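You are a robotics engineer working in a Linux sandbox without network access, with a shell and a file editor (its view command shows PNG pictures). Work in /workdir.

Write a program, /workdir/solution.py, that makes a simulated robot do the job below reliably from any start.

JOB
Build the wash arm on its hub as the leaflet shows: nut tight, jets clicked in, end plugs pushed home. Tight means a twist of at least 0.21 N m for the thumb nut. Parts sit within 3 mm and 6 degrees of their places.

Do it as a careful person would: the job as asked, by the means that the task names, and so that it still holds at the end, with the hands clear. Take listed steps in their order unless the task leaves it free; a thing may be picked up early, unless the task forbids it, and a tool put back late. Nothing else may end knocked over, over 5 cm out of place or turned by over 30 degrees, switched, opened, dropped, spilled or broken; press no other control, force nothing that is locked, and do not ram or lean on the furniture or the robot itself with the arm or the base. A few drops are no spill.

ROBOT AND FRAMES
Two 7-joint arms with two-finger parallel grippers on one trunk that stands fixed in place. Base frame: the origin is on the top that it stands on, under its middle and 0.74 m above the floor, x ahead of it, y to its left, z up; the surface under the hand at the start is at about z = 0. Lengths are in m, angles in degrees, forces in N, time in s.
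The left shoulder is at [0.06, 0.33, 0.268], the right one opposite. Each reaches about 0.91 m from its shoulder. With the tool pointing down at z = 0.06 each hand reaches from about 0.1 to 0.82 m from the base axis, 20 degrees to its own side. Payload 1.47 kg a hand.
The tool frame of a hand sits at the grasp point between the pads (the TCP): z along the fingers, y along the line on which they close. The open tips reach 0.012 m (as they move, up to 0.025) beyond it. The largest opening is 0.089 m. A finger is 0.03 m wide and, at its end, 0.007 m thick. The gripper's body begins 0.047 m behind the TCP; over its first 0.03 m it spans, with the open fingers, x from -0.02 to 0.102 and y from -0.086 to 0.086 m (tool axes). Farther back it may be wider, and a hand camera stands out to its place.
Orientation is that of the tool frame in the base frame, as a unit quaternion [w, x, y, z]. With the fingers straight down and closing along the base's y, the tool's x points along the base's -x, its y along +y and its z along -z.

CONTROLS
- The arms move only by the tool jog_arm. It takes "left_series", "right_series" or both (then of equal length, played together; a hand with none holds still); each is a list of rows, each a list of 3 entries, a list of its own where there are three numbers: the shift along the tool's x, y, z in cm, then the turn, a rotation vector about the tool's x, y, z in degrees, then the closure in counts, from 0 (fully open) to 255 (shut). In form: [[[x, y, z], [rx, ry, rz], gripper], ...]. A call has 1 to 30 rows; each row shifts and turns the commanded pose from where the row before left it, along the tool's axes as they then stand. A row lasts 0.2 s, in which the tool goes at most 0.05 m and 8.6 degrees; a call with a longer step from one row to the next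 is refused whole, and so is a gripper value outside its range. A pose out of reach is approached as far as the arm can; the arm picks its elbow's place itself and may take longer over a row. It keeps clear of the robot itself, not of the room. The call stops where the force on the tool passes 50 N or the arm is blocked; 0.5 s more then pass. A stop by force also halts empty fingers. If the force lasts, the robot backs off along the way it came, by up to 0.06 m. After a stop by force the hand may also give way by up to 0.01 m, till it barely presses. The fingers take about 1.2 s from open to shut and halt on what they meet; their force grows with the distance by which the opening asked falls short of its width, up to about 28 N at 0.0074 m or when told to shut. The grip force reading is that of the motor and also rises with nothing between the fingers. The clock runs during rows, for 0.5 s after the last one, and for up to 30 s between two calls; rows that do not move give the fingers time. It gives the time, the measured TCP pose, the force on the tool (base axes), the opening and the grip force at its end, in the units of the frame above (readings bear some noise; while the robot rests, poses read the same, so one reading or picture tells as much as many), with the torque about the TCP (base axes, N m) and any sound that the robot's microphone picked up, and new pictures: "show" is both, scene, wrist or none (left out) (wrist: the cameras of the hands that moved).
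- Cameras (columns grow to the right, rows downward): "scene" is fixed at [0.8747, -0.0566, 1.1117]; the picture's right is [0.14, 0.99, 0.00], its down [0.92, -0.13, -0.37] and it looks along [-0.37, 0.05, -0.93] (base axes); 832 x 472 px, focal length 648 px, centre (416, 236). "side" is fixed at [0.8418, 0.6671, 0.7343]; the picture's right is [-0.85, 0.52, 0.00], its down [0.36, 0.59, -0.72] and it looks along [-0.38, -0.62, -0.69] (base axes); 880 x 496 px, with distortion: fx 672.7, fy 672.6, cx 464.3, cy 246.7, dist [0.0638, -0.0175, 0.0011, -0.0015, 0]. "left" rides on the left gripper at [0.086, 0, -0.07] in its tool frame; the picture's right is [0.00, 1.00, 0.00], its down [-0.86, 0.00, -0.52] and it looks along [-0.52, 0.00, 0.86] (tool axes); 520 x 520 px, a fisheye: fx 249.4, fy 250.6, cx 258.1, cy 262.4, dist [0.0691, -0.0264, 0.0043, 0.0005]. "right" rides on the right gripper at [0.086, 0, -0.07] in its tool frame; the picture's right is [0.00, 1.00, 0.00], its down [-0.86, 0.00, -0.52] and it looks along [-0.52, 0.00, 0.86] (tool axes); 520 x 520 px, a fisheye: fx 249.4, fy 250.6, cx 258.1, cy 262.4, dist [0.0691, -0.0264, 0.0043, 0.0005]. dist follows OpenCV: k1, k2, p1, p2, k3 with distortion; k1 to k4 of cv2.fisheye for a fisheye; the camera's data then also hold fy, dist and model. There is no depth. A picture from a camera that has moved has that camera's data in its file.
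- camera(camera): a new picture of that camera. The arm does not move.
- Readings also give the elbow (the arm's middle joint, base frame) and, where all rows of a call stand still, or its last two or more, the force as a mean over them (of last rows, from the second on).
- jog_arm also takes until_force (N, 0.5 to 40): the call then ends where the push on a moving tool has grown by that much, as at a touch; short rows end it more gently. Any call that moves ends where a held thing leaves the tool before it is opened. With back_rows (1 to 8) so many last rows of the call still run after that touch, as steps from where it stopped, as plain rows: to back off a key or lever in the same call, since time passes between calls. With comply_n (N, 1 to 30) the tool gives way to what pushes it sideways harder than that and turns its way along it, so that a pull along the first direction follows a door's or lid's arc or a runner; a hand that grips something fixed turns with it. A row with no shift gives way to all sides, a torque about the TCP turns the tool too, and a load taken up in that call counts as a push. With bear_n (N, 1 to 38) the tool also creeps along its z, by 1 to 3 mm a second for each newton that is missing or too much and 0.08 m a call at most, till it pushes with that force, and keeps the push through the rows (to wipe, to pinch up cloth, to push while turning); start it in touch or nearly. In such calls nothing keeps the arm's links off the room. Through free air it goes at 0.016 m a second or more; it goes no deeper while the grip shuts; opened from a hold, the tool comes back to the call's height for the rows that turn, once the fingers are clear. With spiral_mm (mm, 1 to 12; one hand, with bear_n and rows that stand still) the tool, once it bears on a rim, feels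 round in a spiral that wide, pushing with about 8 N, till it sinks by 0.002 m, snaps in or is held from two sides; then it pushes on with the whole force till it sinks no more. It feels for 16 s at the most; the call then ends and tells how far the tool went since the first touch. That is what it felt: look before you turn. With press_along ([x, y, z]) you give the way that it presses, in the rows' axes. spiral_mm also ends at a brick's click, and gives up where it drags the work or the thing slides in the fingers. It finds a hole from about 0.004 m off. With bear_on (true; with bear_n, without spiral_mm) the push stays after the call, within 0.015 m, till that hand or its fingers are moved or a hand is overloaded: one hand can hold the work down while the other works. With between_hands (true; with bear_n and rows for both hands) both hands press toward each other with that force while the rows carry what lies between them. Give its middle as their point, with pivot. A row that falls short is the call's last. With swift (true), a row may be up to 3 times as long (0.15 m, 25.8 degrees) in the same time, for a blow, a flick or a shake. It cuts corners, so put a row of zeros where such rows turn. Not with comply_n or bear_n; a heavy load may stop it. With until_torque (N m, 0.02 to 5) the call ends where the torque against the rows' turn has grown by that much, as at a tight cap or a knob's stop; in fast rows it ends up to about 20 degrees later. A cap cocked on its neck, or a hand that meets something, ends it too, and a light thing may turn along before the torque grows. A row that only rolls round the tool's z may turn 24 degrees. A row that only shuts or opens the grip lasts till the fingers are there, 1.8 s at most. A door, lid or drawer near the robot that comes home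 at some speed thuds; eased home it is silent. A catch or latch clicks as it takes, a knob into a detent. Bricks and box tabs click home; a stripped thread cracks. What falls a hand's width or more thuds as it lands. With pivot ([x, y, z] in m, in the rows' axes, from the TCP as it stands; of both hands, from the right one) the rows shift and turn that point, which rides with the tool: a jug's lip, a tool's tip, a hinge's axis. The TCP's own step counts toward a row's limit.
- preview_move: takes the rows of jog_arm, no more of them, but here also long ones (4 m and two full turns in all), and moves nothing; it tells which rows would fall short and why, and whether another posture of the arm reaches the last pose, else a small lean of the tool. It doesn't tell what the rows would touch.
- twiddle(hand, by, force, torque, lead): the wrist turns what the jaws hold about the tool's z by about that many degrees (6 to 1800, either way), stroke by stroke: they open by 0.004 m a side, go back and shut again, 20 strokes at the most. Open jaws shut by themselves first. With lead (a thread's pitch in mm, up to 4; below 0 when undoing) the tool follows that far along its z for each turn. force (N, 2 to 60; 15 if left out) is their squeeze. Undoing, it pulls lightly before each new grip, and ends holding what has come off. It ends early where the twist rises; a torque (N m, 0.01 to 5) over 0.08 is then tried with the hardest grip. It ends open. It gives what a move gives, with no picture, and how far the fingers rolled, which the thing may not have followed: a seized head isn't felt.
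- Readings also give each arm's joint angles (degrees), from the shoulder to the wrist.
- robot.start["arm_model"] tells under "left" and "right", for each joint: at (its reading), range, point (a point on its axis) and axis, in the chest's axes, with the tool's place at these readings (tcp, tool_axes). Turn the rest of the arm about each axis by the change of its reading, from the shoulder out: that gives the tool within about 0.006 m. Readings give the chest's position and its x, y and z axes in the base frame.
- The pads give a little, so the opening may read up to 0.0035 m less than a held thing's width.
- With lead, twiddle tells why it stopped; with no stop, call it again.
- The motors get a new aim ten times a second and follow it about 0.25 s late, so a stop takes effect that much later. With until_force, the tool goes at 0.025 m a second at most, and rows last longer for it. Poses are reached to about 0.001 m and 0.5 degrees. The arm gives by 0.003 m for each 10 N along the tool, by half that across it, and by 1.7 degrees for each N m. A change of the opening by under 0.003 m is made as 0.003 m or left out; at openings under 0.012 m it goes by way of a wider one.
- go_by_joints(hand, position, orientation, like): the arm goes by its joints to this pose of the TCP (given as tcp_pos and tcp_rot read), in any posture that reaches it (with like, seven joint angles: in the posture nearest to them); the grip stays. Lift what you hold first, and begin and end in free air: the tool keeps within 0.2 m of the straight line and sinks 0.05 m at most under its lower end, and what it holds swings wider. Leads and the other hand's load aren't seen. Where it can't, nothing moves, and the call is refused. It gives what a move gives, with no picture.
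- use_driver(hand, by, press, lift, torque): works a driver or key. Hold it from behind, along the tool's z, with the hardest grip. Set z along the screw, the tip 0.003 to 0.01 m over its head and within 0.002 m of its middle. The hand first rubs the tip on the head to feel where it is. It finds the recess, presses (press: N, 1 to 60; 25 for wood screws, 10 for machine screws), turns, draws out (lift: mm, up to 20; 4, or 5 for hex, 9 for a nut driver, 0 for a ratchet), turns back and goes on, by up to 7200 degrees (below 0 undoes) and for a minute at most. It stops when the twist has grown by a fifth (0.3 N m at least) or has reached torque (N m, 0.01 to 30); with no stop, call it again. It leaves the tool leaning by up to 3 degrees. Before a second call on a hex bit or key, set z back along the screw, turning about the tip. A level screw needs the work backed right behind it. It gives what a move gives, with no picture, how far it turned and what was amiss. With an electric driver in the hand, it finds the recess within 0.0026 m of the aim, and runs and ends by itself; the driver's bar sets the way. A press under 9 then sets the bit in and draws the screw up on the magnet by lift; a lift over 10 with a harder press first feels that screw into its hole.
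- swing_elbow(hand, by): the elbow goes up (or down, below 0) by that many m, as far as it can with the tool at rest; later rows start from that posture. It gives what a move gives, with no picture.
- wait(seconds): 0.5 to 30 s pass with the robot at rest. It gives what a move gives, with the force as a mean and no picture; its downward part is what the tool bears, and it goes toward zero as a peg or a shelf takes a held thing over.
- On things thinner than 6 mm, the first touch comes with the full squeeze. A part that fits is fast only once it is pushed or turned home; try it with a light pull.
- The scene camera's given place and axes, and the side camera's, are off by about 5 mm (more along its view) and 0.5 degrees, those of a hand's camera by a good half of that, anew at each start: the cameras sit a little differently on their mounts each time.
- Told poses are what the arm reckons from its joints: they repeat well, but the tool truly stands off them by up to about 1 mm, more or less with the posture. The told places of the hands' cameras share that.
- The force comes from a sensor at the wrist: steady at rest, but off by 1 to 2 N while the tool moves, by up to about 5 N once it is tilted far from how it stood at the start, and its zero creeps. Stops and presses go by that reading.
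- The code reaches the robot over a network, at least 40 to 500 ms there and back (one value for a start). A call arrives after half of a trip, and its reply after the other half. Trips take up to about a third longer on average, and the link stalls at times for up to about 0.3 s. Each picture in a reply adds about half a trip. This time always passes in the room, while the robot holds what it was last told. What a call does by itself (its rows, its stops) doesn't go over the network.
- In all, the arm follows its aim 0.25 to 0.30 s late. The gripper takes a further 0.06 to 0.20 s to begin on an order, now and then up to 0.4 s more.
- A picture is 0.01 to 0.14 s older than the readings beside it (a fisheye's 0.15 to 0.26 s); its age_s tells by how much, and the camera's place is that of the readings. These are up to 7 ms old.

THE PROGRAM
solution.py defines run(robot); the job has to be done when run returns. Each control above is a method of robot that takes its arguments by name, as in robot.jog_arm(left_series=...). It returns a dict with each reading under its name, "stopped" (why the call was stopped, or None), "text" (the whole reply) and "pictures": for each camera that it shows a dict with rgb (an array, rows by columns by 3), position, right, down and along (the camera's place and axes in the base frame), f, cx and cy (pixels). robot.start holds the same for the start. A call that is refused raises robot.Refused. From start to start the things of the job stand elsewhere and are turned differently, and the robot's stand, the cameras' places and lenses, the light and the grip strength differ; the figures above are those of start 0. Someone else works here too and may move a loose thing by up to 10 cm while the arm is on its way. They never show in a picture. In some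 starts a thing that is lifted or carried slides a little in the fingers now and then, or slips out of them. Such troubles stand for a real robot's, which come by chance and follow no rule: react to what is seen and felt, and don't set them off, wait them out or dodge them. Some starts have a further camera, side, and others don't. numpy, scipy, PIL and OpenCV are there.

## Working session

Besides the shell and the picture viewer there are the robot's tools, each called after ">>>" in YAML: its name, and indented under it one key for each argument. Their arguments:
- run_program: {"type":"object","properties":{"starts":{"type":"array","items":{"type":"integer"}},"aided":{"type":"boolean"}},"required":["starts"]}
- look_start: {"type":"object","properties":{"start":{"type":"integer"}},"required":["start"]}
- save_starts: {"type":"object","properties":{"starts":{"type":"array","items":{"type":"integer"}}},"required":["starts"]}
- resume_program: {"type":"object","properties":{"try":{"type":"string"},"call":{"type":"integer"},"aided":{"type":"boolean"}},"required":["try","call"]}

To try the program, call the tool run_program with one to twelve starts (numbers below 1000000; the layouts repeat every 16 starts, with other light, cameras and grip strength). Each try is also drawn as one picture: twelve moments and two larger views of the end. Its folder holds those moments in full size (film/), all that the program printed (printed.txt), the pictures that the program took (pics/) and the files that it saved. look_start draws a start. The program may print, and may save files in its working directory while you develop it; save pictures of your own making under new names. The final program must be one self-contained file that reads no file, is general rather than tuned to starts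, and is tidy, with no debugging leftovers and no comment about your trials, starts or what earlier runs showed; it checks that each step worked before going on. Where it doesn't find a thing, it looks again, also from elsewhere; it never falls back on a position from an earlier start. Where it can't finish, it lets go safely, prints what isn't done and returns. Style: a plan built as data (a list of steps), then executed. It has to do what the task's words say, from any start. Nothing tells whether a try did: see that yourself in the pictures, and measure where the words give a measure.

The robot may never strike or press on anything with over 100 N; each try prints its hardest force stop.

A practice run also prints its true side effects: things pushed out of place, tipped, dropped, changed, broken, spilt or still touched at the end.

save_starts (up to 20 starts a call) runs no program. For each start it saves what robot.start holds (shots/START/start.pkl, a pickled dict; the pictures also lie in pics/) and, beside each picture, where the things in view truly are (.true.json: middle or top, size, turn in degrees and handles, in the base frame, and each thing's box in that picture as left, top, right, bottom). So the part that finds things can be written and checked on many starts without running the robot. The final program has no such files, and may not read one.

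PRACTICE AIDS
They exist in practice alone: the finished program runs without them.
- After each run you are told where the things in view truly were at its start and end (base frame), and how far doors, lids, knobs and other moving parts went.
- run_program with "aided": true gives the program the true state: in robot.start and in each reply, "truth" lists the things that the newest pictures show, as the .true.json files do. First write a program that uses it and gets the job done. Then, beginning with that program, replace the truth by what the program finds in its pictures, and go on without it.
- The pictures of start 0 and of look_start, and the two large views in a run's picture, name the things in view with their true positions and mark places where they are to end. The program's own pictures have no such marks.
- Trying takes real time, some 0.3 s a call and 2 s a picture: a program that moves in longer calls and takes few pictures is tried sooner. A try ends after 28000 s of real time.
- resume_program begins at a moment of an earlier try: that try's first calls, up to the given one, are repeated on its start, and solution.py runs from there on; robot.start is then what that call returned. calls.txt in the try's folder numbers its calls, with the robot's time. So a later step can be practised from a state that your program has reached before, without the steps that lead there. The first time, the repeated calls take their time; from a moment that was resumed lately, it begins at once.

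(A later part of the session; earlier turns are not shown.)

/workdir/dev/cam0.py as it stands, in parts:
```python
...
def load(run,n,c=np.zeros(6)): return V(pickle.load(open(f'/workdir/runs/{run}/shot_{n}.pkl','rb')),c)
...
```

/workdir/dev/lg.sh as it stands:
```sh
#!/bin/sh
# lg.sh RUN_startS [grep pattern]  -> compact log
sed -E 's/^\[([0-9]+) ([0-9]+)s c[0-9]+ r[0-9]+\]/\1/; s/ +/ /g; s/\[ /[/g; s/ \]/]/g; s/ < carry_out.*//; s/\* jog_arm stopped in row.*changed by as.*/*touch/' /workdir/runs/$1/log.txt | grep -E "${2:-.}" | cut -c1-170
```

```bash
cd /workdir; dev/lg.sh 029_start90 | awk '($1>=160)' | head -150; cat src/80_looking.py
```

```text
160 took w22.1 (plan 22.3) load [-9.8 0. 18.5] ax[-3.6 -99.9 -0.1]
160 > lay_down
160 route right [447.6 -373.5 27.5] z[-0. -0. -1.] cam-30 w22 o36 cost0.4 q[-1 -12 5 145 1 47 33]
163 *touch
163 feel 3 short 2.2 F[-0.1 0.2 0.6]
167 part blue jet [441.8 -370. 8.2] t90 h61.9 s1.96 ERR[-0.2 0. 0.2] (t90 y-29.0)
167 route right [447.8 -358.7 26.8] z[0. -0. -1.] cam62 w16 o30 cost2.7 q[-9 -2 -4 135 0 47 -75]
170 part blue jet [441.8 -369.8 8.2] t90 h61.9 s1.96 ERR[-0.2 0.2 0.2] (t90 y-29.0)
171 part blue jet [442. -370.1 8.3] t90 h61.9 s2.01 ERR[0. -0.1 0.3] (t90 y-29.0)
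173 feel 4 short 0.2 F[-0.1 -0.3 0.2]
175 took w15.8 (plan 16.0) load [-13. 0. 18.6] ax[100. -0.1 0.2]
175 route right [425.3 -512. 84.9] z[0.5 0.9 0.] cam-119 w16 o30 cost1.5 q[-66 42 2 99 60 110 -146]
179 hub rotor [481.6 -495.4 -0.] t0 h1.1 s0.69
179 hub rotor [481.6 -495.4 0.] t0 h1.1 s0.75
179 load [-13. -0. 18.6] ax[100. -0. -0.9] blue jet [444.9 -578.6 156.2] t0 h-119.2 s0.51 ERR[-0.1 0.4 0.2] (t0 y-100.0)
180 hub rotor [482.1 -495.7 0.] t0 h1.0 s0.55
180 hub rotor [482.5 -496. -0.] t0 h0.9 s0.49
180 load [-13. -0.1 18.7] ax[100. 0. -1.9] blue jet [433.1 -495.9 88.6] t0 h-95.0 s0.52 ERR[0.1 0.1 -0.4] (t1 y-99.0)
183 *touch
183 feel 3 short 11.8 F[1.5 0.7 -4.7]
184 hub rotor [482.3 -495.9 -0.] t0 h0.8 s0.45
184 load [-14.2 -0. 19.8] ax[100. 0. -2.4] blue jet [427.8 -495.7 82.1] t0 h-129.7 s0.53 ERR[-0.2 1.3 -0.9] (t1 y-99.0)
184 try 1 [-0.4 -0.3 -0.]
186 *touch
186 feel 8 short 4.5 F[1.4 0.7 -4.2]
187 hub rotor [482.4 -496.1 -0.] t0 h1.0 s0.46
187 load [-14.2 -0. 19.7] ax[100. 0. -1.8] blue jet [433.6 -496.5 81.9] t0 h101.5 s0.53 ERR[0.6 0.5 -1.1] (t2 y-100.0)
187 try 2 [0.1 0.6 0.]
189 feel 8 short 0.5 F[3.8 0.3 -4.9]
190 *touch
190 feel 10 short 5.3 F[2. 0.6 -5.3]
194 hub rotor [482.2 -495.4 0.] t0 h1.0 s0.51
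194 sits inner jet on the second side True blue jet [434.2 -496.3 70.] t0 h0.0 s0.00 ERR[-0.8 0.7 1.] (t0 y-100.0) 1.75 short 1.0
194 STEP fit the middle jet on the first side
194 route left [272. -121.9 70.] z[0. -0. -1.] cam0 w75 o89 cost0.5 q[71 16 1 111 0 54 72]
202 part blue jet [300.8 -122.9 7.9] t90 h-56.3 s1.96 ERR[-1.2 -0.9 -0.1] (t90 y-146.0)
202 > regrip
202 route left [301.7 -124.1 26.5] z[-0. -0. -1.] cam-56 w16 o30 cost1.2 q[67 7 2 124 0 49 12]
206 part blue jet [301.9 -122.1 7.9] t90 h-56.3 s1.92 ERR[-0.1 -0.1 -0.1] (t90 y-146.0)
207 SETBACK the blue jet is not where it was < sight_part < <lambda> < approach < take < regrip < fetch < fit_part
207 > let_go
208 STEP fit the middle jet on the first side
208 route right [536.2 -234.7 70.] z[0. -0. -1.] cam45 w75 o89 cost0.4 q[6 7 -3 122 0 51 -42]
217 part blue jet [557.5 -213.9 8.1] t90 h160.2 s1.89 ERR[-0.5 0.1 0.1] (t90 y160.0)
217 > regrip
217 route right [566.7 -217.2 26.7] z[0. 0. -1.] cam-20 w16 o20 cost1.6 q[13 3 -2 129 0 48 30]
221 part blue jet [557.7 -213.2 8.1] t90 h160.2 s1.92 ERR[-0.3 0.8 0.1] (t90 y160.0)
222 part blue jet [557.7 -213.7 8.2] t90 h160.2 s1.87 ERR[-0.3 0.3 0.2] (t90 y160.0)
224 feel 4 short 0.4 F[-0.3 0. 0.1]
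226 took w15.8 (plan 16.0) load [-10.2 0. 18.5] ax[-100. -0.3 -0.4]
226 > lay_down
226 route right [522.8 -382.4 27.5] z[0. -0. -1.] cam-60 w16 o30 cost0.2 q[0 8 2 122 -1 50 62]
229 *touch
229 feel 3 short 2.6 F[0.1 -0.3 0.3]
233 part blue jet [516.3 -375.1 8.4] t90 h120.2 s1.97 ERR[0.3 -0.1 0.4] (t90 y-150.0)
233 route right [509.9 -364. 27.] z[0. 0. -1.] cam120 w16 o30 cost2.6 q[-7 15 1 113 0 52 -126]
235 part blue jet [515.8 -375.4 8.4] t90 h120.2 s1.97 ERR[-0.2 -0.4 0.4] (t90 y-150.0)
236 part blue jet [516. -375.5 8.4] t90 h120.2 s2.02 ERR[-0. -0.5 0.4] (t90 y-150.0)
238 feel 4 short 0.3 F[-0.2 0.1 -0.2]
240 took w15.8 (plan 16.0) load [-12.6 0. 18.2] ax[100. -0.2 -0.2]
240 route right [566.8 -511.5 84.7] z[0.2 1. -0.] cam76 w16 o24 cost1.3 q[-55 53 1 79 60 118 -140]
243 hub rotor [482.5 -495.8 -0.] t0 h1.0 s0.59
243 hub rotor [482.4 -495.8 -0.] t0 h1.0 s0.58
243 load [-12.6 -0. 18.6] ax[100. 0. -1.9] blue jet [506.8 -546.3 156.6] t1 h-103.9 s0.51 ERR[-0.2 -0.3 -0.4] (t0 y-128.0)
244 hub rotor [482.8 -496.1 -0.] t0 h0.9 s0.51
244 hub rotor [482.8 -496.5 -0.] t0 h1.1 s0.52
244 load [-12.6 -0. 18.8] ax[99.9 0. -3.2] blue jet [571.8 -494.1 88.9] t1 h-108.2 s0.58 ERR[-0.2 -0.1 -0.1] (t1 y-128.0)
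247 *touch
247 feel 3 short 9.7 F[1.3 0. -5.]
248 hub rotor [482.7 -496.4 -0.] t0 h1.1 s0.53
248 load [-12.6 -0. 18.7] ax[99.9 0. -3.4] blue jet [578.3 -494.9 81.9] t0 h41.7 s0.56 ERR[-0.7 0.1 -0.1] (t2 y-128.0)
248 try 1 [-0.4 -0.1 0.]
250 feel 8 short 0.5 F[1.8 -0.3 -5.7]
251 *touch
251 feel 10 short 6.6 F[3. -0.1 -4.8]
255 hub rotor [482.2 -496.2 -0.] t0 h1.0 s0.51
255 sits middle jet on the first side True blue jet [571.2 -494.6 70.] t0 h0.0 s0.00 ERR[-0.8 0.4 0.] (t0 y-128.0) 1.93 short 1.0
255 STEP fit the middle jet on the second side
255 > seek
255 route right [546.1 -533.3 130.] z[0. -0. -1.] cam45 w75 o89 cost0.3 q[-28 18 -2 97 1 65 -75]
259 route right [570. -436.2 130.] z[0. -0. -1.] cam0 w75 o89 cost0.2 q[-16 4 -3 115 0 61 -19]
262 route right [570. -616.2 130.] z[0. -0. -1.] cam0 w75 o89 cost0.1 q[-28 10 1 108 0 62 -27]
265 route right [420. -436.2 130.] z[0. -0. -1.] cam0 w75 o89 cost0.3 q[-21 -23 -6 142 -3 60 -25]
268 route right [537.3 -512.1 130.] z[0. -0. -1.] cam0 w75 o89 cost0.1 q[-19 -3 2 124 0 60 -17]
271 route right [570. -436.2 130.] z[0. -0. -1.] cam0 w75 o89 cost0.1 q[-16 4 -3 115 0 61 -19]
274 route right [570. -616.2 130.] z[0. -0. -1.] cam0 w75 o89 cost0.1 q[-28 10 1 108 0 62 -27]
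277 route right [420. -436.2 130.] z[0. -0. -1.] cam0 w75 o89 cost0.3 q[-21 -23 -6 142 -3 60 -25]
280 route right [537.3 -512.1 130.] z[0. -0. -1.] cam0 w75 o89 cost0.1 q[-19 -3 2 124 0 60 -17]
283 route right [570. -436.2 130.] z[0. -0. -1.] cam0 w75 o89 cost0.1 q[-16 4 -3 115 0 61 -19]
286 route right [570. -616.2 130.] z[0. -0. -1.] cam0 w75 o89 cost0.1 q[-28 10 1 108 0 62 -27]
289 route right [420. -436.2 130.] z[0. -0. -1.] cam0 w75 o89 cost0.3 q[-21 -23 -6 142 -3 60 -25]
292 route right [420. -616.2 130.] z[0. -0. -1.] cam0 w75 o89 cost0.1 q[-38 -14 1 135 0 59 -37]
295 route right [570. -256.2 130.] z[0. -0. -1.] cam0 w75 o89 cost0.2 q[3 -1 0 121 0 60 3]
298 route right [300. -406.2 130.] z[-0. 0. -1.] cam-90 w75 o89 cost1.0 q[-14 -36 8 151 5 64 80]
301 route right [420. -256.2 130.] z[0. -0. -1.] cam0 w75 o89 cost0.4 q[16 -26 6 145 3 61 19]
304 route right [578.8 -775. 130.] z[-0. -0. -1.] cam-45 w75 o89 cost0.7 q[-44 33 -1 74 1 73 0]
308 route right [270. -616.2 130.] z[0. -0. -1.] cam0 w75 o89 cost0.5 q[-57 -18 -7 138 -2 60 -63]
311 route right [420. -796.2 130.] z[0. -0. -1.] cam0 w75 o89 cost0.2 q[-53 10 0 107 0 62 -53]
314 route left [300. -226.2 130.] z[-0. 0. -1.] cam-90 w75 o89 cost0.4 q[69 14 1 102 0 64 -20]
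322 route right [300. -766.2 130.] z[-0. 0. -1.] cam-90 w75 o89 cost0.4 q[-56 4 3 116 0 61 37]
329 route right [570. -76.2 130.] z[0. -0. -1.] cam0 w75 o89 cost0.4 q[26 7 -2 111 0 62 24]
333 route right [420. -76.2 130.] z[0. -0. -1.] cam0 w75 o89 cost0.2 q[41 -6 4 126 0 59 44]
336 SETBACK the blue jet is not where it was < sight_part < fetch < fit_part
336 > let_go
336 STEP fit the middle jet on the second side
336 > seek
336 route right [302.4 -65. 130.] z[0. -0. -1.] cam90 w75 o89 cost0.5 q[43 -20 -7 140 -3 60 -52]
339 SETBACK the blue jet is not where it was < sight_part < fetch < fit_part
339 > let_go
339 STEP fit the middle jet on the second side
339 > seek
339 route right [302.2 -66.9 130.] z[0. -0. -1.] cam90 w75 o89 cost0.2 q[43 -20 -7 140 -3 60 -52]
342 SETBACK the blue jet is not where it was < sight_part < fetch < fit_part
342 > let_go
342 STEP fit the middle jet on the second side
346 > find_rotor
347 hub rotor [476.4 -497. -0.] t0 h-0.8 s0.52
347 route right [446.4 -497. 200.] z[0. -0. -1.] cam0 w75 o89 cost0.4 q[-27 -15 -5 124 -1 71 -32]
351 hub rotor [482.5 -494.5 -0.] t0 h0.5 s0.49
351 hub rotor [482.2 -496.2 0.] t0 h1.0 s0.00
351 route right [452.2 -496.2 200.] z[0. -0. -1.] cam0 w75 o89 cost0.1 q[-27 -14 -5 123 -1 71 -31]
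354 hub rotor [482.4 -494.6 -0.] t0 h0.5 s0.49
354 hub hub [481. -493.7 0.] t0 h0.0 s0.71 ERR[-2. 2.3] (t0 y92.0)
354 route right [451. -493.7 200.] z[0. -0. -1.] cam0 w75 o89 cost0.1 q[-26 -15 -5 123 -1 71 -31]
357 hub rotor [482.4 -494.8 -0.] t0 h0.4 s0.48
357 hub rotor [482.2 -495. -0.] t0 h0.4 s0.49
357 route left [368.5 -188.4 110.] z[-0. 0. -1.] cam-90 w75 o89 cost0.4 q[61 14 1 105 0 60 -29]
364 route left [488.5 -188.5 110.] z[-0. 0. -1.] cam-90 w75 o89 cost0.3 q[51 27 0 86 0 66 -39]
367 hub [482.2 -495. 0.] t0 h0.4 s0.93 ERR[-0.8 1.] (t0 y92.0)
367 leaflet [125.4 -670.1 136.] t60 h4.6 s1.07
367 tray [235.7 50.1 -0.] t0 h-0.3 s1.31 ERR[0.7 0.1 -5.] (t0 y90.0)
367 board [429.7 -220. -0.] t0 h0.1 s2.36 ERR[-0.3 0.] (t0 y90.0)
367 rest [428.4 -808.9 -0.] t0 h3.7 s2.39
367 red jet [515.1 -269.6 20.9] t0 h-178.7 s2.02 ERR[0.1 0.4 -0.1] (t0 y90.0)
367 red jet [464.8 -269.7 21.] t0 h29.6 s2.02 ERR[-0.2 0.3 -0.] (t0 y90.0)
367 blue jet [302.7 -36.2 8.] t90 h-126.1 s1.83 ERR[-0.3 0.8 -0.] (t90 y145.0)
367 plug [344.3 -242.3 28.3] t90 h-18.0 s1.28 ERR[0.3 0.7 -0.7] (t0 y-18.0)
367 plug [350. -184.8 28.4] t90 h89.3 s1.25 ERR[0. 0.2 -0.6] (t0 y90.0)
367 SETBACK the blue jet is not where it was < sight_part < fetch < fit_part
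367 > let_go
367 STEP fit the middle jet on the second side
367 > seek
367 route right [302.7 -66.2 130.] z[0. -0. -1.] cam90 w75 o89 cost0.5 q[43 -20 -7 140 -3 60 -52]
374 SETBACK the blue jet is not where it was < sight_part < fetch < fit_part
374 > let_go
374 STEP fit the middle jet on the second side
374 > seek
374 route right [302.1 -67.1 130.] z[0. -0. -1.] cam90 w75 o89 cost0.2 q[43 -20 -7 140 -3 60 -52]
377 SETBACK the blue jet is not where it was < sight_part < fetch < fit_part
377 > let_go
# ---------------------------------------------------------------- getting about

def drawn_back(hand):
    """Where a hand gets to when it is drawn straight back to the start of its route."""
    back = unit(hand.route.back)
    return moved(hand.aim, max(0, (origin(hand.route.hover) - origin(hand.aim)) @ back) * back)


def leave(hand):
    """Draws a hand back along its route and lifts it to travelling height."""
    clear = drawn_back(hand) if hand.route else hand.aim
    hand.route = None
    rise = rise_needed(clear, hand.opening, hand.load)
    poses = between(hand.aim, clear, 0.012, 8) * int(apart(hand.aim, clear)[0] > MM)
    poses += between(clear, moved(clear, rise * Z), 0.025, 8) * int(rise > 3 * MM)
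    if poses:
        hand.jog(poses)


def go(bench, hand, posture):
    leave(hand)
    if np.abs(posture - hand.posture).max() > 0.1:
        for waypoint in plan_joint_path(bench, hand, posture):
            hand.go_by_joints(waypoint)


def make_way(bench, hand):
    """Parks a hand; if it is hemmed in, the other one goes first."""
    try:
        go(bench, hand, PARKED)
    except Refusal:
        go(bench, bench.other(hand), PARKED)
        go(bench, hand, PARKED)


def park(bench):
    for hand in bench.hands:
        make_way(bench, hand)


def start_on(bench, route):
    """Brings a hand to the lookout of a route; the other hand makes way unless it is at work."""
    if not route:
        raise Setback("no hand can get there")
    hand, other = route.hand, bench.other(route.hand)
    if not other.route:
        make_way(bench, other)
    leave(hand)
    if not hand.load:
        hand.open_to(route.opening)
    bench.failed_routes.append(route)
    go(bench, hand, route.posture)
    hand.route = bench.failed_routes.pop()
    return hand


def approach(bench, plan, refresh):
    """Brings a hand to the hover pose of a planned route, looking and planning anew on the way."""
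    route = plan()
    for _ in range(4):
        hand, views = start_on(bench, route), []
        for stage in ("lookout", "hover"):
            views.append(hand.look(getattr(route, stage)))
            refresh(hand, views)
            route = plan()
            if not hand.route.resembles(route):
                break
            hand.route = route
        else:
            if not hand.load:
                hand.open_to(route.opening)
            hand.settle(route.hover)
            return hand
        leave(hand)
    raise Setback("things do not stay where they were seen")


# ---------------------------------------------------------------- keeping track of things

# The height of each large thing's origin, and the middles of the strips of the table where it may stand.
LARGE_THINGS = {"leaflet": (0.136, (0.2,)), "tray": (0, (0.25,)), "board": (0, (0.35, 0.6)), "rest": (0, (0.35, 0.6)),
                "hub": (0, (0.35, 0.6)), "arm": (0.025, (0.35, 0.6))}
GOOD_FIT, LEAST_FIT = 0.5, 0.3
FAINTNESS = 0.22  # What a ground of its own colour may take from the score of a part.


def look_round(hand):
    """Views from high over the table, with the camera on three sides; they also calibrate its mount."""
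    yaw = -22 * np.sign(hand.linkage.shoulder[1])
    place = level(hand.linkage.shoulder) + 0.38 * toward(yaw) + 0.38 * Z
    hand.open_to(FULL_OPENING)
    views, pictures = [], []
    for roll in (-60, 0, 60):
        postures = hand.linkage.postures(downward(place, yaw + roll))
        hand.go_by_joints(postures[hand.linkage.strain(postures).argmin()])
        views.append(hand.look(hand.aim))
        pictures.append(hand.picture)
    mount = calibrate_mount(pictures)[0]
    for view in views:
        view.pose = view.pose @ inverse(hand.mount) @ mount
    hand.mount, hand.overviews = mount, views
    hand.go_by_joints(PARKED)
    return views


def get_ready(bench):
    for hand in sorted(bench.hands, key=lambda hand: hand.pose[1, 3] * hand.linkage.shoulder[1]):
        if hand.pose[2, 3] < 0.34:
            hand.move(moved(hand.aim, (0.34 - hand.pose[2, 3]) * Z))
        look_round(hand)


def search_table(kind, views):
    """The best match for a large thing anywhere on the table."""
    height, strips = LARGE_THINGS[kind]
    matches = []
    for y, x in product(sorted(np.arange(-0.875, 0.7, 0.25), key=abs), strips):
        matches.append(search(kind, np.array((x, y, height)), 0.13, views))
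        if is_sure(matches[-1], 0.45):
            break
    return best(matches)


def fixed_view(bench, camera):
    return [View(bench.hands[0].call("camera", bench.hands[0].aim, camera=camera)["pictures"][camera])]


def find_large_things(bench):
    """Finds the large things with one camera after another, now and then beginning with another one."""
    sources = [partial(fixed_view, bench, "scene")] + [partial(look_round, hand) for hand in reversed(bench.hands)]
    sources += [partial(fixed_view, bench, "side")] * ("side" in bench.robot.start["pictures"])
    first = bench.surveys % 3 == 2
    kinds = [kind for kind in LARGE_THINGS if kind not in ("hub", "arm") or ARM not in bench.short]
    found = {kind: Thing(kind, np.eye(4)) for kind in kinds}
    for take_views in sources[first:] + sources[:first]:
        views = take_views()
        for kind in kinds:
            if not is_sure(found[kind]):
                found[kind] = best([found[kind], search_table(kind, views)])
        if all(map(is_sure, found.values())):
            break
    unseen = [kind for kind in kinds if not is_sure(found[kind]) and kind in ("hub", "arm", "board")]
    if unseen:
        raise Lost("no camera shows the " + " or the ".join(unseen))
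    leaflet = search("leaflet", found["leaflet"].place, 0.05, [view for hand in bench.hands for view in hand.overviews])
    if is_sure(leaflet, 0.25):
        found["leaflet"] = leaflet
    if hub := found.pop("hub", None):
        bench.hub = hub.at(frame(bench.hub.pose if bench.hub else np.eye(4), hub.place))
    bench.things = list(found.values())


def find_rotor(bench):
    """Finds the hub with the wash arm on it, by a close look at each place where it may stand."""
    work, scene = bench.work(), fixed_view(bench, "scene")
    squares = [work.place + (x, y, 0) for x, y in product((-0.1, 0.1), repeat=2)]
    rotor = best(search("rotor", square, 0.11, scene, shape=work.shape) for square in squares)
    foot = best(search("hub", square, 0.11, scene) for square in squares)
    found = replace(work, score=LEAST_FIT)
    for guess in (rotor, work, foot):
        if found.score < GOOD_FIT:
            place_hub(bench, guess)
            views = views_of(bench, guess.place, 0.2)
            place_hub(bench, fit_work(bench, views[:1]))
            found = best([found, fit_work(bench, views)])
    place_hub(bench, found)
    if found.score <= LEAST_FIT:
        raise Lost("no camera shows the hub")


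def views_of(bench, place, height=0.11):
    """Two views of a place on the table from a hand over it; none if it is out of reach."""
    tools = [downward(level(place) - 0.03 * toward(yaw) + height * Z, yaw) for yaw in range(0, 360, 45)]
    ways = [free_way(bench.obstacles(), tool, 0.03 * Z, FULL_OPENING - 14 * MM) for tool in tools]
    route = cheapest(reach(bench, hand, ways) for hand in bench.hands)
    if not route:
        return []
    hand = start_on(bench, route)
    views = [hand.look(route.lookout), hand.look(route.hover)]
    leave(hand)
    return views


def hide_work(bench, views):
    for view in views:
        view.mask(hull for part in bench.assembly()[1:] for hull in part.hulls())


def add_parts(bench, centre, half_size, views, margin=0.0):
    hide_work(bench, views)
    if views:
        bench.things += find_parts(bench.missing(), centre, half_size, views, bench.things + [bench.hub], margin)


def refit_board(bench, views):
    board = bench.known("board")[0]
    found = fit(board, views, LEVEL_SLACK, reaches=WIDE_REACHES)
    if found.score > GOOD_FIT:
        board.pose = found.pose


def survey(bench):
    """Finds anew all that lies on the table."""
    park(bench)
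    find_large_things(bench)
    bench.surveys += 1
    if ARM in bench.short:
        find_rotor(bench)
    if bench.missing():
        board = bench.known("board")[0]
        views = [view for x in (-0.06, 0.06) for view in views_of(bench, apply(board.pose, x * X))]
        board.pose = search("board", board.place, 0.1, views).pose
        refit_board(bench, views)
        add_parts(bench, board.place, 0.24, views)


def seek(bench, kind):
    """Looks for a part farther and farther from where one was last seen, and for a fainter and fainter one."""
    if kind == "arm":
        raise Lost("the wash arm has to be found again")
    board = bench.known("board")[0]
    near = bench.last_seen.get(kind, board.place)
    across = sorted((board.place[1], bench.hub.place[1]))
    places = [np.array((x, y, 0)) for x in (0.3, 0.45, 0.6) for y in np.arange(across[0] - 0.3, across[1] + 0.3, 0.18)]
    places = [near] + sorted(places, key=lambda place: length(place - near))
    for margin, place in [*product((0, -FAINTNESS / 2), places[:4]), *product((0, -FAINTNESS), places)]:
        add_parts(bench, place, 0.15, views_of(bench, place, 0.13), margin)
        if bench.known(kind):
            return bench.known(kind)
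    raise Setback(f"no {kind} is to be seen")


def find_again(bench, part, views):
    """A small part as the views show it, also if it has been moved some way; else None.

    One view alone tells little of how a part is turned, so it is only asked whether the part is still there.
    """
    found = rated(part, charts_of(part, 5 * MM, views), SHIFT_SLACK, bench.supports())
    if len(views) > 1 or not is_sure(found):
        found = best([replace(found, score=found.score + 0.05 * is_sure(found)), search(part.kind, part.place, 0.012, views, bench.supports())])
    known = [thing for thing in bench.things if thing is not part] + bench.assembly()
    for stale in range(len(views)):
        if not is_sure(found):
            found = best([found] + find_parts({part.kind: 1}, part.place, 0.13, views[stale:], known))
    return found if is_sure(found, -FAINTNESS) else None


def find_arm_again(arm, views):
    guesses = [arm, search("arm", arm.place, 0.11, views)]
    found = best(fit(guess, views, [5 * MM, 5 * MM, MM] + [0.05] * 3, reaches=WIDE_REACHES) for guess in guesses)
    return found if found.score > LEAST_FIT else None


def sight_part(bench, part, views):
    """Updates where a loose part lies, and the board beside it."""
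    bench.last_seen[part.kind] = part.place
    hide_work(bench, views)
    refit_board(bench, views)
    found = find_arm_again(part, views) if part.kind == "arm" else find_again(bench, part, views)
    if not found:
        bench.things.remove(part)
        raise Setback(f"the {part.kind} is not where it was")
    part.pose, part.score = found.pose, found.score


def fit_work(bench, views):
    """The hub with all that is on it, as the views show it; a single view also shows if it was moved far."""
    work = bench.work()
    places, poses = [work.place], [work.pose]
    if len(views) == 1:
        places += [search("hub", work.place + (x, y, 0), 0.06, views).place for x, y in product((-0.055, 0.055), repeat=2)]
        poses += [search("arm", bench.seated(ARM).place, 0.11, views).pose] if ARM in bench.short else []
    near, *others = (fit(work.at(frame(pose, place)), views, LEVEL_SLACK, reaches=WIDE_REACHES) for pose, place in product(poses, places))
    near.score += 0.03
    return best([near] + [found for found in others if views[0].sees(found.place + grid(0.06, 0.03)).mean() > 0.3])


def sight_hub(bench, views):
    """Updates the hub's place and the turn of the wash arm on it."""
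    found = fit_work(bench, views)
    if found.score < LEAST_FIT and len(views) > 1:
        found = fit_work(bench, views[-1:])
    if found.score < LEAST_FIT:
        raise Lost("the hub is not where it was")
    place_hub(bench, found)


def place_hub(bench, found):
    yaw = heading(bench.hub.pose[:3, 0])
    swing = wrap(heading(found.pose[:3, 0]) - yaw, 180) * (found.kind != "hub")
    bench.hub = bench.hub.at(flat(level(found.place), yaw + swing))


def sight_seat(bench, seat, view):
    """Sharpens the hub's place by the edges near the mouth of a seat."""
    mouth = apply(bench.hub.pose @ seat.pose, (seat.mouth + SHAPES[seat.kind].points[:, 2].min()) * Z)
    place_hub(bench, fit(bench.work(), [view], LEVEL_SLACK, focus=mouth))


def sight_load(hand, felt=False):
    """Updates how the held part sits in the fingers.

    One camera cannot tell the distance of a small part, so that is taken to have moved either
    across its axis or, unless its end has just been felt, along it.
    """
    view, load = View(hand.picture, hand.mount), hand.load
    fingers = gripper(np.eye(4), hand.opening)[:1]
    if load.kind == "arm":
        guesses = [load.at(turned(turned(load.pose, Y, lean), Z, yaw)) for lean, yaw in product((0, -6, 6), (0, -4, 4))]
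        hand.load = best(fit(guess, [view], [3 * MM, 0.3 * MM, 3 * MM, FIXED, 0.1, 0.1], fingers, WIDE_REACHES) for guess in guesses)
        return
    along = X if abs(load.pose[0, 2]) > 0.7 else Z
    fits = []
    for way, distances, doubt in ((X + Z - along, (0, -3, 3), 0.0), (along, () if felt else (-6, -3, 3, 6), 0.04)):
        for distance, lean in product(distances, (0, -10, 10)):
            guess = load.at(turned(moved(load.pose, distance * MM * way), Y, lean))
            fits.append(fit(guess, [view], [*(2 * MM * way + 0.1 * MM * Y + FIXED), FIXED, 0.02, FIXED], fingers))
            step = hand.pose[:3, :3] @ (fits[-1].place - load.place)
            fits[-1].score -= doubt + 30 * length(step) + 25 * min(step[2], 0) + 0.006 * apart(fits[-1].pose, load.pose)[1]
    hand.load = best(fits)


def sits_in(bench, seat, views):
    """Whether the views show a part in its seat; of a plug they also tell how far it stands out."""
    part, home = bench.seated(seat), bench.hub.pose @ seat.pose
    guesses = [part.at(home @ shift(z=short)) for short in np.arange(0, seat.mouth, 3 * MM)] if seat in PLUG_SEATS else [part]
    fits = []
    for chart, guess in product(charts_of(part, 5 * MM + seat.mouth * (seat in PLUG_SEATS), views), guesses):
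        found = rated(guess, [chart], [MM, MM, 0.3 * MM] + [0.01] * 3, bench.assembly(seat))
        fits += [found] * int(found.score > 0.7 * LEAST_SCORE[part.kind] and apart(found.pose, guess.pose)[0] < 3.5 * MM)
    if fits and seat in PLUG_SEATS:
        short = apply(inverse(home), best(fits).place)[2]
        bench.short[seat] = short if short > seat.loose else min(bench.short[seat], seat.loose)
    return bool(fits)


def confirm(bench, seat, views):
    """Makes sure that a part sits in its seat, with a second look if the first leaves a doubt."""
    if not sits_in(bench, seat, views):
        views = views_of(bench, bench.seated(seat).place, 0.13)
        sight_hub(bench, views)
        if not sits_in(bench, seat, views):
            bench.last_seen[seat.kind] = bench.seated(seat).place
            del bench.short[seat]
            raise Setback(f"the {seat.name} does not sit in its place")
```

View /workdir/runs/029_start90/film.png

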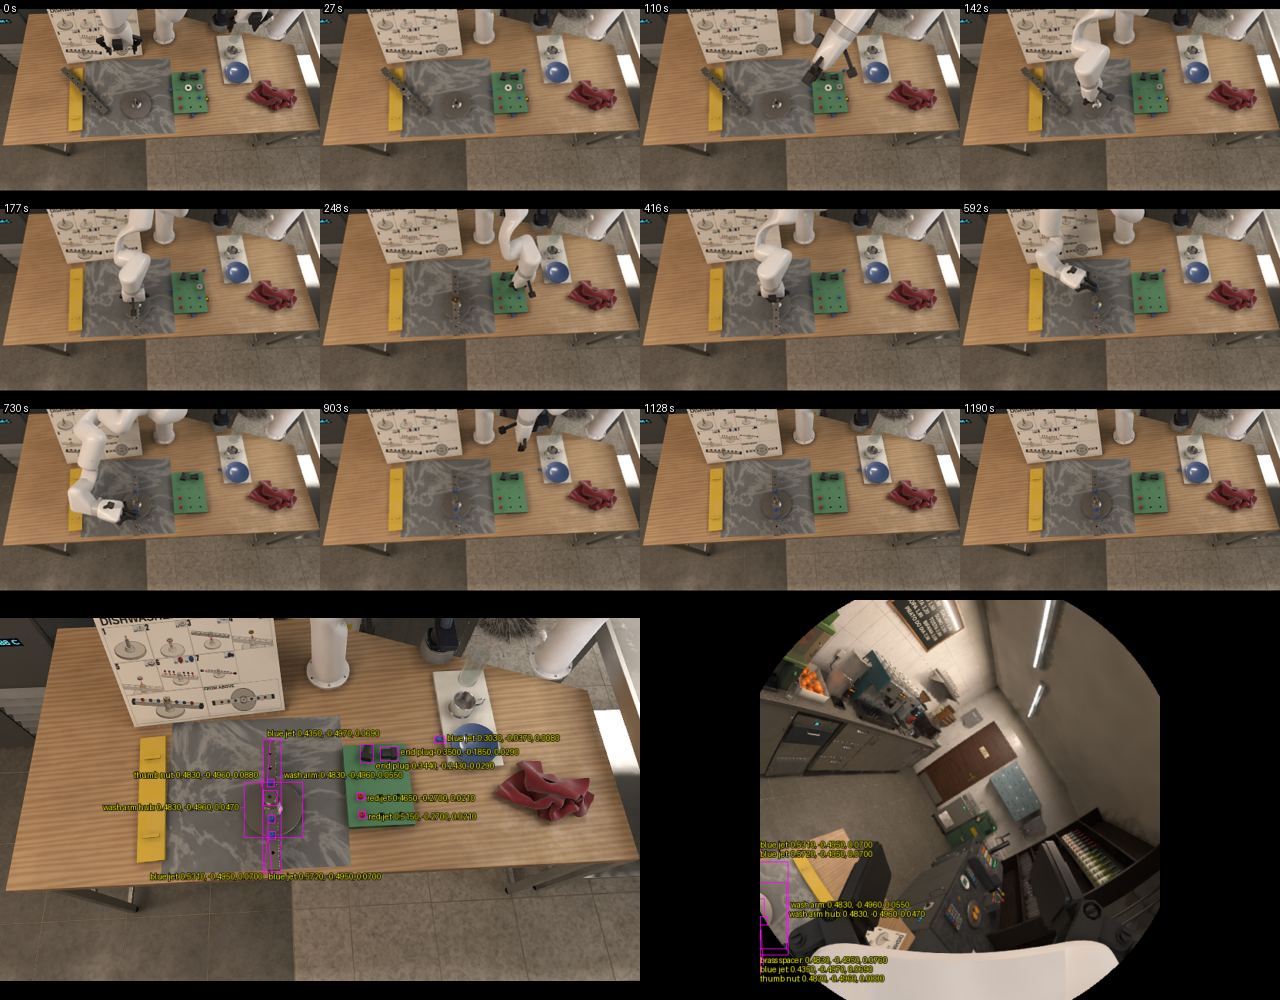

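```bash
cd /workdir; cat src/20_shapes.py; cat src/70_bench.py
```

```text
# ---------------------------------------------------------------- shapes

class Shape:
    """A solid made of cones about its z axis and of boxes.

    cones: (lower z, lower radius, upper z, upper radius); boxes: (centre, half sizes);
    bore: radius of a hole along z; marks: (x, z, radius) of further circles that show on top;
    rounding: how far within the solid its rounded rims appear.
    """

    def __init__(self, cones=(), boxes=(), bore=0.0, marks=(), rounding=0.0, spacing=2.0):
        self.cones = np.reshape(cones, (-1, 4)) * MM
        self.boxes = np.reshape(boxes, (-1, 2, 3)) * MM
        self.bore, self.spacing = bore * MM, spacing * MM
        rims = {(0.0, z, r) for cone in self.cones for z, r in cone.reshape(2, 2)}
        if bore:
            rims |= {(0.0, z, self.bore) for z in (self.cones[:, 0].min(), self.cones[:, 2].max())}
        rims = [(x, z - np.sign(z) * rounding * MM, r - 0.3 * rounding * MM) for x, z, r in sorted(rims)]
        curves = [self.circle(*rim) for rim in rims + list(np.reshape(marks, (-1, 3)) * MM)]
        self.hulls = [np.vstack([self.circle(0, z, r)[0] for z, r in cone.reshape(2, 2)]) for cone in self.cones]
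        signs = np.array(list(product((-1, 1), repeat=3)))
        for centre, half in self.boxes:
            self.hulls.append(centre + signs * half)
            curves += [self.line(centre + sign * half, centre + (sign + 2 * axis) * half)
                       for sign in signs for axis in (X, Y, Z) if sign @ axis < 0]
        self.points, self.tangents = (np.vstack(parts) for parts in zip(*curves))
        self.radius = length(self.points).max()

    def circle(self, x, z, radius):
        count = max(12, int(2 * np.pi * radius / self.spacing))
        angle = 2 * np.pi * np.arange(count) / count
        outward = np.c_[np.cos(angle), np.sin(angle), 0 * angle]
        return (x, 0, z) + radius * outward, np.cross(Z, outward)

    def line(self, start, end):
        count = max(2, int(length(end - start) / self.spacing))
        share = (np.arange(count)[:, None] + 0.5) / count
        return start + share * (end - start), np.tile(unit(end - start), (count, 1))

    def distance(self, points):
        """Signed distance of points, given in the shape's own frame."""
        radial, height = np.hypot(points[..., 0], points[..., 1]), points[..., 2]
        nearest = np.full(radial.shape, np.inf)
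        for low, low_radius, high, high_radius in self.cones:
            excess = np.stack([radial - np.interp(height, (low, high), (low_radius, high_radius)),
                               np.maximum(low - height, height - high)], -1)
            nearest = np.minimum(nearest, box_distance(excess))
        for centre, half in self.boxes:
            nearest = np.minimum(nearest, box_distance(np.abs(points - centre) - half))
        return np.maximum(nearest, self.bore - radial) if self.bore else nearest

    def contains(self, points, depth):
        """Which points lie at least so deep within the shape."""
        x, y, z = np.moveaxis(points, -1, 0)
        radial, within = np.sqrt(x * x + y * y), np.zeros(z.shape, bool)
        for low, low_radius, high, high_radius in self.cones:
            radius = low_radius + (z - low) * ((high_radius - low_radius) / (high - low))
            within |= (radial < radius - depth) & (z > low + depth) & (z < high - depth)
        for centre, half in self.boxes:
            within |= np.logical_and.reduce([np.abs(value - middle) < size - depth for value, middle, size in zip((x, y, z), centre, half)])
        return within & (radial > self.bore + depth) if self.bore else within

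    def hides(self, points, eye):
        """Which points the shape hides from the eye, all in its own frame."""
        rays = unit(eye - points)
        near = length(np.cross(points, rays)) < self.radius
        if near.any():
            steps = 0.5 * MM + min(4 * self.radius, 0.15) * np.linspace(0, 1, 28)[:, None, None] ** 2
            near[near] = self.contains(points[near] + steps * rays[near], 0.12 * MM).any(0)
        return near

    def edges(self, eye):
        """Points and tangents of the edges and outlines that show from the eye."""
        curves = [(self.points, self.tangents)]
        for low, low_radius, high, high_radius in self.cones:
            slope = (high_radius - low_radius) / (high - low)
            cosine = (low_radius + slope * (eye[2] - low)) / (np.hypot(eye[0], eye[1]) + 1e-9)
            for side in (-1, 1) if abs(cosine) < 1 else ():
                angle = np.arctan2(eye[1], eye[0]) + side * np.arccos(cosine)
                outward = np.array([np.cos(angle), np.sin(angle), 0])
                curves.append(self.line(low * Z + low_radius * outward, high * Z + high_radius * outward))
        points, tangents = (np.vstack(parts) for parts in zip(*curves))
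        shown = ~self.hides(points, eye)
        return points[shown], tangents[shown]


class Group:
    """Several things that look like one shape; their poses are given in its frame."""

    def __init__(self, things):
        self.things = things
        self.hulls = [hull for thing in things for hull in thing.hulls()]
        self.radius = length(np.vstack(self.hulls)).max()

    def edges(self, eye):
        points, tangents = (np.vstack(parts) for parts in zip(*(thing.edges(eye) for thing in self.things)))
        shown = ~np.any([thing.hides(points, eye) for thing in self.things], axis=0)
        return points[shown], tangents[shown]


JET = Shape(cones=[(-11, 3.6, -3, 4), (-3, 8, 6.4, 8), (6.4, 8, 11, 5.7)], marks=[(0, 11, 1.4)], spacing=1.4)
SHAPES = {
    "hub": Shape(cones=[(0, 74.8, 10.2, 74.7), (12, 24, 30, 17.7), (30, 8, 70.5, 8), (70.5, 8, 72, 6.8),
                        (72, 4, 93, 3.9)], spacing=3),
    "arm": Shape(cones=[(-16, 21, 16, 21)], boxes=[((0, 0, 0), (170, 15, 11))], bore=8.4, spacing=5,
                 marks=[(side * x, 11, 4) for x in (48, 89, 130) for side in (-1, 1)]),
    "ring": Shape(cones=[(-4.5, 18, 4.5, 18)], bore=8.5, rounding=0.6),
    "spacer": Shape(cones=[(-4, 15, 4, 15)], bore=4.35, rounding=1.0),
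    "nut": Shape(cones=[(-8.5, 9, -2.5, 9), (-2.5, 16, 8.5, 16)], bore=3.8, rounding=0.3),
    "red jet": JET,
    "blue jet": JET,
    "plug": Shape(boxes=[((0, 0, 13.25), (10.5, 14.25, 7.25)), ((0, 0, -7.4), (6.25, 10.75, 13.4))]),
    "board": Shape(boxes=[((0, 0, 9), (115, 85, 9))], spacing=8),
    "rest": Shape(boxes=[((0, 0, 5), (175, 35, 5))], spacing=8),
    "tray": Shape(boxes=[((0, 0, 5), (155, 75, 5))], spacing=8),
    "leaflet": Shape(boxes=[((0, 0, 0), (150, 210, 1))], spacing=10),
    "table": Shape(boxes=[((0, 0, -500), (2000, 2000, 500))], spacing=2000),
    "link": Shape(cones=[(-60, 25, -25, 60), (-25, 60, 25, 60), (25, 60, 60, 25)], spacing=30),
    "link with berth": Shape(cones=[(-160, 66, -66, 160), (-66, 160, 66, 160), (66, 160, 160, 66)], spacing=80),
}
# The room to leave round things that are more than what shows: the board's pegs, the leaflet's stand, the crockery.
KEEP_OUT = {
    "board": Shape(boxes=[((0, 0, 9), (115, 85, 9)), ((-20, -55, 22), (7, 7, 4)), ((-20, 0, 22), (4, 4, 4)),
                          ((-20, 55, 22), (4, 4, 4))], spacing=8),
    "leaflet": Shape(boxes=[((0, 0, -20), (155, 215, 25))], spacing=20),
    "tray": Shape(boxes=[((0, 0, 18), (160, 80, 18)), ((-65, 0, 85), (95, 80, 85))], spacing=20),
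}
JETS = ("red jet", "blue jet")
SMALL_PARTS = JETS + ("spacer", "ring", "plug", "nut")
JET_STEM = 8 * MM
TOPS = {"board": 18 * MM, "rest": 10 * MM, "hub": 12 * MM}


@dataclass(eq=False)
class Thing:
    kind: str
    pose: np.ndarray
    score: float = 0.0
    shape: Shape = None

    def __post_init__(self):
        self.shape = self.shape or SHAPES[self.kind]

    @property
    def place(self):
        return origin(self.pose)

    def distance(self, points):
        return self.shape.distance(apply(inverse(self.pose), points))

    def hides(self, points, eye):
        into = inverse(self.pose)
        return self.shape.hides(apply(into, points), apply(into, eye))

    def at(self, pose):
        return Thing(self.kind, pose, self.score, self.shape)

    def edges(self, eye):
        points, tangents = self.shape.edges(apply(inverse(self.pose), eye))
        return apply(self.pose, points), tangents @ self.pose[:3, :3].T

    def hulls(self):
        return [apply(self.pose, hull) for hull in self.shape.hulls]

    def points(self):
        return apply(self.pose, self.shape.points)


def clearance(movers, obstacles, enough=0.03):
    """The least gap between two groups of things, as far as it is under what is enough."""
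    places = np.reshape([obstacle.place for obstacle in obstacles], (-1, 3))
    for mover in movers:
        points = mover.points()
        for obstacle, distance in zip(obstacles, mover.distance(places)):
            if distance - obstacle.shape.radius < enough:
                enough = min(enough, obstacle.distance(points).min(), mover.distance(obstacle.points()).min())
    return enough


# ---------------------------------------------------------------- what is where

@dataclass(eq=False)
class Seat:
    """A part's place in the hub's frame, whose x axis runs along the wash arm.

    The part goes in against the z axis of the pose. Counted back from there, it is clear of
    everything at `free`, meets the close fit at `mouth`, and rests at `loose` until forced home.
    A shallow seat has a `rim`: a shift aside by which the part is sure to miss the mouth.
    """
    name: str
    kind: str
    pose: np.ndarray
    free: float
    mouth: float
    loose: float = 0.0
    rim: tuple = None


RING = Seat("bearing ring", "ring", shift(z=0.0345), 0.063, 0.042)
ARM = Seat("wash arm", "arm", shift(z=0.055), 0.054, 0.033)
SPACER = Seat("brass spacer", "spacer", shift(z=0.076), 0.021, 0.021)
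NUT = Seat("thumb nut", "nut", shift(z=0.0885), 0.013, 0.013, 0.0075, (0, 0.004, 0))
SIDES = {"first": 1, "second": -1}
JET_SEATS = [Seat(f"{hole} jet on the {side} side", kind, shift(sign * radius, 0, 0.069), 0.008, 0.008, 0.001, (sign * 0.007, 0, 0))
             for hole, kind, radius in (("inner", "blue jet", 0.048), ("middle", "blue jet", 0.089), ("outer", "red jet", 0.130))
             for side, sign in SIDES.items()]
PLUG_SEATS = [Seat(f"{side} end plug", "plug", shift(sign * 0.164, 0, 0.055) @ turn(Y, sign * 90), 0.027, 0.027, 0.002)
              for side, sign in SIDES.items()]
SEATS = [RING, ARM, SPACER, NUT] + JET_SEATS + PLUG_SEATS

PARKED = np.radians([25, -20, 0, 75, -90, 88, 0])
TABLE = Thing("table", np.eye(4))


class Bench:
    """What the robot knows: the hub, the things that lie about, and how far from home each fitted part is."""

    def __init__(self, robot):
        readings = dict(robot.start)
        self.robot = robot
        self.hands = [Hand(robot, readings, side) for side in ("left", "right")]
        self.hub = None
        self.things = []
        self.short = {}
        self.last_seen = {}
        self.failed_routes = []
        self.surveys = 0

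    def other(self, hand):
        return self.hands[hand is self.hands[0]]

    def known(self, *kinds):
        return [thing for thing in self.things if thing.kind in kinds]

    def missing(self):
        """How many parts of each kind are neither fitted nor known to lie somewhere."""
        wanted = Counter(seat.kind for seat in SEATS if seat not in self.short)
        return wanted - Counter(thing.kind for thing in self.things)

    def seated(self, seat):
        return Thing(seat.kind, self.hub.pose @ seat.pose @ shift(z=self.short.get(seat, seat.loose)))

    def assembly(self, without=None):
        return [self.hub] + [self.seated(seat) for seat in self.short if seat is not without] if self.hub else []

    def work(self):
        """The hub with all that is fitted but the plugs, as one thing: the rotor, once the wash arm is on."""
        parts = [part.at(inverse(self.hub.pose) @ part.pose) for part in self.assembly() if part.kind != "plug"]
        return Thing("rotor" if ARM in self.short else "hub", self.hub.pose, shape=Group(parts))

    def supports(self):
        return self.known(*TOPS) + [self.hub]

    def surroundings(self, without=None):
        return [Thing(thing.kind, thing.pose, shape=KEEP_OUT.get(thing.kind)) for thing in self.things if thing is not without]

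    def obstacles(self, without=None):
        """All that a hand must keep off, without the given part or seat."""
        return [TABLE] + self.surroundings(without) + self.assembly(without)

    def robot_parts(self, other, posture, link="link"):
        """The feet of both arms, and the other hand's arm in the given posture."""
        feet = [level(arm.linkage.shoulder) + height * Z for arm in self.hands for height in (0.05, 0.12, 0.19, 0.26)]
        links = [Thing("link", flat(centre)) for centre in feet]
        links += [Thing(link, flat(centre)) for centre in other.linkage.balls(posture[None])[0]]
        return links + gripper(other.linkage.forward(posture[None])[0][0], other.opening)

    def failures(self, route):
        return sum(route.resembles(failed) for failed in self.failed_routes)

    def swung(self, degrees):
        """The bench as it would be with the wash arm turned on its hub."""
        bench = copy(self)
        bench.hub = self.hub.at(self.hub.pose @ turn(Z, degrees))
        return bench
```

```bash
cd /workdir; cat dev/data.py; python3 - <<'E'
import json,glob
for s in range(16):
    seen={}
    for f in glob.glob(f'/workdir/shots/{s}/**/*.true.json',recursive=True):
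        d=json.load(open(f))
        d=d if isinstance(d,list) else d.get('things',d)
        for t in d:
            seen[t['name']]=t
    print(s,[(n,t.get('centre') or t.get('middle'),t.get('size'),t.get('yaw')) for n,t in seen.items() if any(k in n for k in('serving','saucer','glass','napkin','tumbler','cup'))] if s in (0,3,4,10) else sorted(n for n in seen if not any(k in n for k in('jet','plug','wash','ring','spacer','nut','drying'))))
E
```

```text
import glob,os,pickle,sys,time,json
for _f in sorted(glob.glob('/workdir/src/[0-9]*.py')): exec(compile(open(_f).read(),_f,'exec'))
np.set_printoptions(precision=2,suppress=True,linewidth=170)
def rundir(s): return glob.glob(f'/workdir/runs/00[89]_start{s}')[0]
def raw(s,n): return pickle.load(open(f'{rundir(s)}/shot_{n}.pkl','rb'))
def names(s,pre): return sorted(f.split('shot_')[1][:-4] for f in glob.glob(f'{rundir(s)}/shot_{pre}*.pkl'))
def start(s): return pickle.load(open(f'/workdir/shots/{s}/start.pkl','rb'))
def toolpose(d):
    R=np.array([d['right'],d['down'],d['along']]).T@NOMINAL_MOUNT[:3,:3].T
    return frame(Rotation.from_matrix(R).as_matrix(),d['read'][d['cam']+'_tcp_pos'])
_m={}
def mount(s,h):
    if (s,h) not in _m: _m[s,h]=calibrate_mount([raw(s,n) for n in names(s,'hub'+h[0])])[0]
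    return _m[s,h]
def view(s,n):
    d=raw(s,n)
    if d['cam'] in('scene','side'): v=View(d)
    else:
        T=toolpose(d); v=View(d,T@mount(s,d['cam'])); v.mask(gripper(T,d['read'][d['cam']+'_grip_width'])[0].hulls())
    v.truth=d['truth']; v.name=n; return v
KIND={'wash arm hub':'hub','wash arm':'arm','bearing ring':'ring','brass spacer':'spacer','thumb nut':'nut','red jet':'red jet','blue jet':'blue jet','end plug':'plug','green drying board':'board','yellow drying board':'rest','white serving board':'tray','wash arm leaflet':'leaflet'}
def crop(v,things,size=240,pad=1.5,centre=None,label=''):
    t=things[0]; c=v.project(t.place if centre is None else centre); r=max(12,pad*t.shape.radius/length(t.place-v.eye)*v.focal[0]); k=size/(2*r)
    M=np.array([[k,0,size/2-k*c[0]],[0,k,size/2-k*c[1]]])
    im=np.ascontiguousarray((cv2.warpAffine(v.image*(0.6+0.4*v.usable[...,None]),M,(size,size),flags=cv2.INTER_CUBIC).clip(0,1)**0.8*255).astype(np.uint8)[...,::-1])
    for t in things:
        P,_=t.shape.edges(apply(inverse(t.pose),v.eye))
        for u in v.project(apply(t.pose,P))@M[:,:2].T+M[:,2]:
            if 0<=u[0]<size-1 and 0<=u[1]<size-1: im[int(u[1]+.5),int(u[0]+.5)]=(255,255,0)
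    cv2.putText(im,label,(2,11),0,0.38,(0,255,255),1); return im
def sheet(ims,cols,f='/workdir/tmp/a.png'):
    ims=list(ims)
    while len(ims)%cols: ims.append(np.zeros_like(ims[0]))
    cv2.imwrite(f,np.vstack([np.hstack(ims[i:i+cols]) for i in range(0,len(ims),cols)]))
def truths(v,kinds=None):
    out=[]
    for t in (v.truth if hasattr(v,'truth') else v):
        k=KIND.get(t['name'])
        if not k or (kinds and k not in kinds): continue
        c=np.array(t['centre'],float)
        if k in('hub','board','rest','tray'): c[2]=0
        th=Thing(k,flat(c,t['yaw']-(90 if k in('board','tray') else 0))); th.pose=flat(c,t['yaw']-90)@shift(.021)@turn(Y,60) if k=='leaflet' else th.pose; th.tilt=t['tilt']; th.yaw=t['yaw']; th.raw=t; out.append(th)
    return out
def alltruth(s):
    f=f'/workdir/tmp/truth{s%16}.pkl'
    if not os.path.exists(f):
        L=[]
        for p in sorted(glob.glob(f'/workdir/shots/{s%16}/pics/*.true.json'),key=lambda p:'scene' not in p):
            tr=json.load(open(p)); tr=[x for x in tr.values() if isinstance(x,list)][0]
            have={t['name'] for t in L}; L+=[t for t in tr if t['name'] not in have]
        for n in names(s%16,''):
            have={t['name'] for t in L}; L+=[t for t in raw(s%16,n)['truth'] if t['name'] not in have]
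        pickle.dump(L,open(f,'wb'))
    return pickle.load(open(f,'rb'))
_lk={}
def looks(run):
    if run not in _lk:
        d=pickle.load(open(f'/workdir/runs/{run}/looks.pkl','rb')); sums={}
        for f in glob.glob(f'/workdir/runs/{run}/pics/*.png'):
            if 'left' in f or 'right' in f: sums[int(cv2.imread(f).sum())]=f
        for l in d['looks']: l['file']=sums.get(l['sum'])
        _lk[run]={l['call']:l for l in d['looks']}
    return _lk[run]
def lpic(l): return dict(l['pic'],rgb=cv2.imread(l['file'])[...,::-1].copy())
def lview(run,call,mask=True):
    l=looks(run)[call]; v=View(lpic(l),l['pose']); v.truth=l['truth']; v.l=l; v.load=l['load'] and Thing(*l['load'])
    if mask: v.mask(h for t in gripper(l['tool'],l['opening'])[:1]+carried(l['tool'],v.load) for h in t.hulls())
    return v
class R: pass
def lbench(run,call):
    r=R(); r.start=start(int(run.split('start')[1])%16); b=Bench(r); s=looks(run)[call]['state']
    b.hub=s['hub'] and Thing(*s['hub']); b.things=[Thing(*t) for t in s['things']]; b.short={x:s['short'][x.name] for x in SEATS if x.name in s['short']}
    for h,m in zip(b.hands,s['mounts']): h.mount=m
    return b
def bare(t):
    s=copy(t.shape); s.edges=lambda e:(np.zeros((0,3)),0); return Thing(t.kind,t.pose,shape=s)
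def whole(v,things=(),label=''):
    im=np.ascontiguousarray(((v.image*(0.65+0.35*v.usable[...,None])).clip(0,1)**0.8*255).astype(np.uint8)[...,::-1])
    for t in things:
        for u in v.project(t.edges(v.eye)[0]):
            if 0<=u[0]<im.shape[1]-1 and 0<=u[1]<im.shape[0]-1: im[int(u[1]+.5),int(u[0]+.5)]=(255,255,0)
    cv2.putText(im,label,(2,11),0,0.38,(0,255,255),1); return im
0 [('glass holder', [0.26, 0.497, 0.035], [0.092, 0.068, 0.05], 90.0)]
1 ['blue saucer']
2 ['blue saucer']
3 [('blue saucer', [0.33, 0.05, 0.018], [0.13, 0.13, 0.016], 90.0), ('glass holder', [0.21, 0.047, 0.035], [0.092, 0.068, 0.05], 90.0)]
4 [('glass holder', [0.26, 0.597, 0.035], [0.092, 0.068, 0.05], 90.0)]
5 ['blue saucer', 'glass holder', 'white serving board']
6 ['blue saucer']
7 ['blue saucer']
8 ['glass holder']
9 ['blue saucer']
10 [('blue saucer', [0.33, 0.05, 0.018], [0.13, 0.13, 0.016], 90.0), ('glass holder', [0.21, 0.047, 0.035], [0.092, 0.068, 0.05], 90.0)]
11 ['blue saucer', 'red napkin']
12 ['blue saucer', 'glass holder', 'white serving board']
13 ['blue saucer', 'glass holder', 'white serving board']
14 ['blue saucer']
15 ['blue saucer']
```

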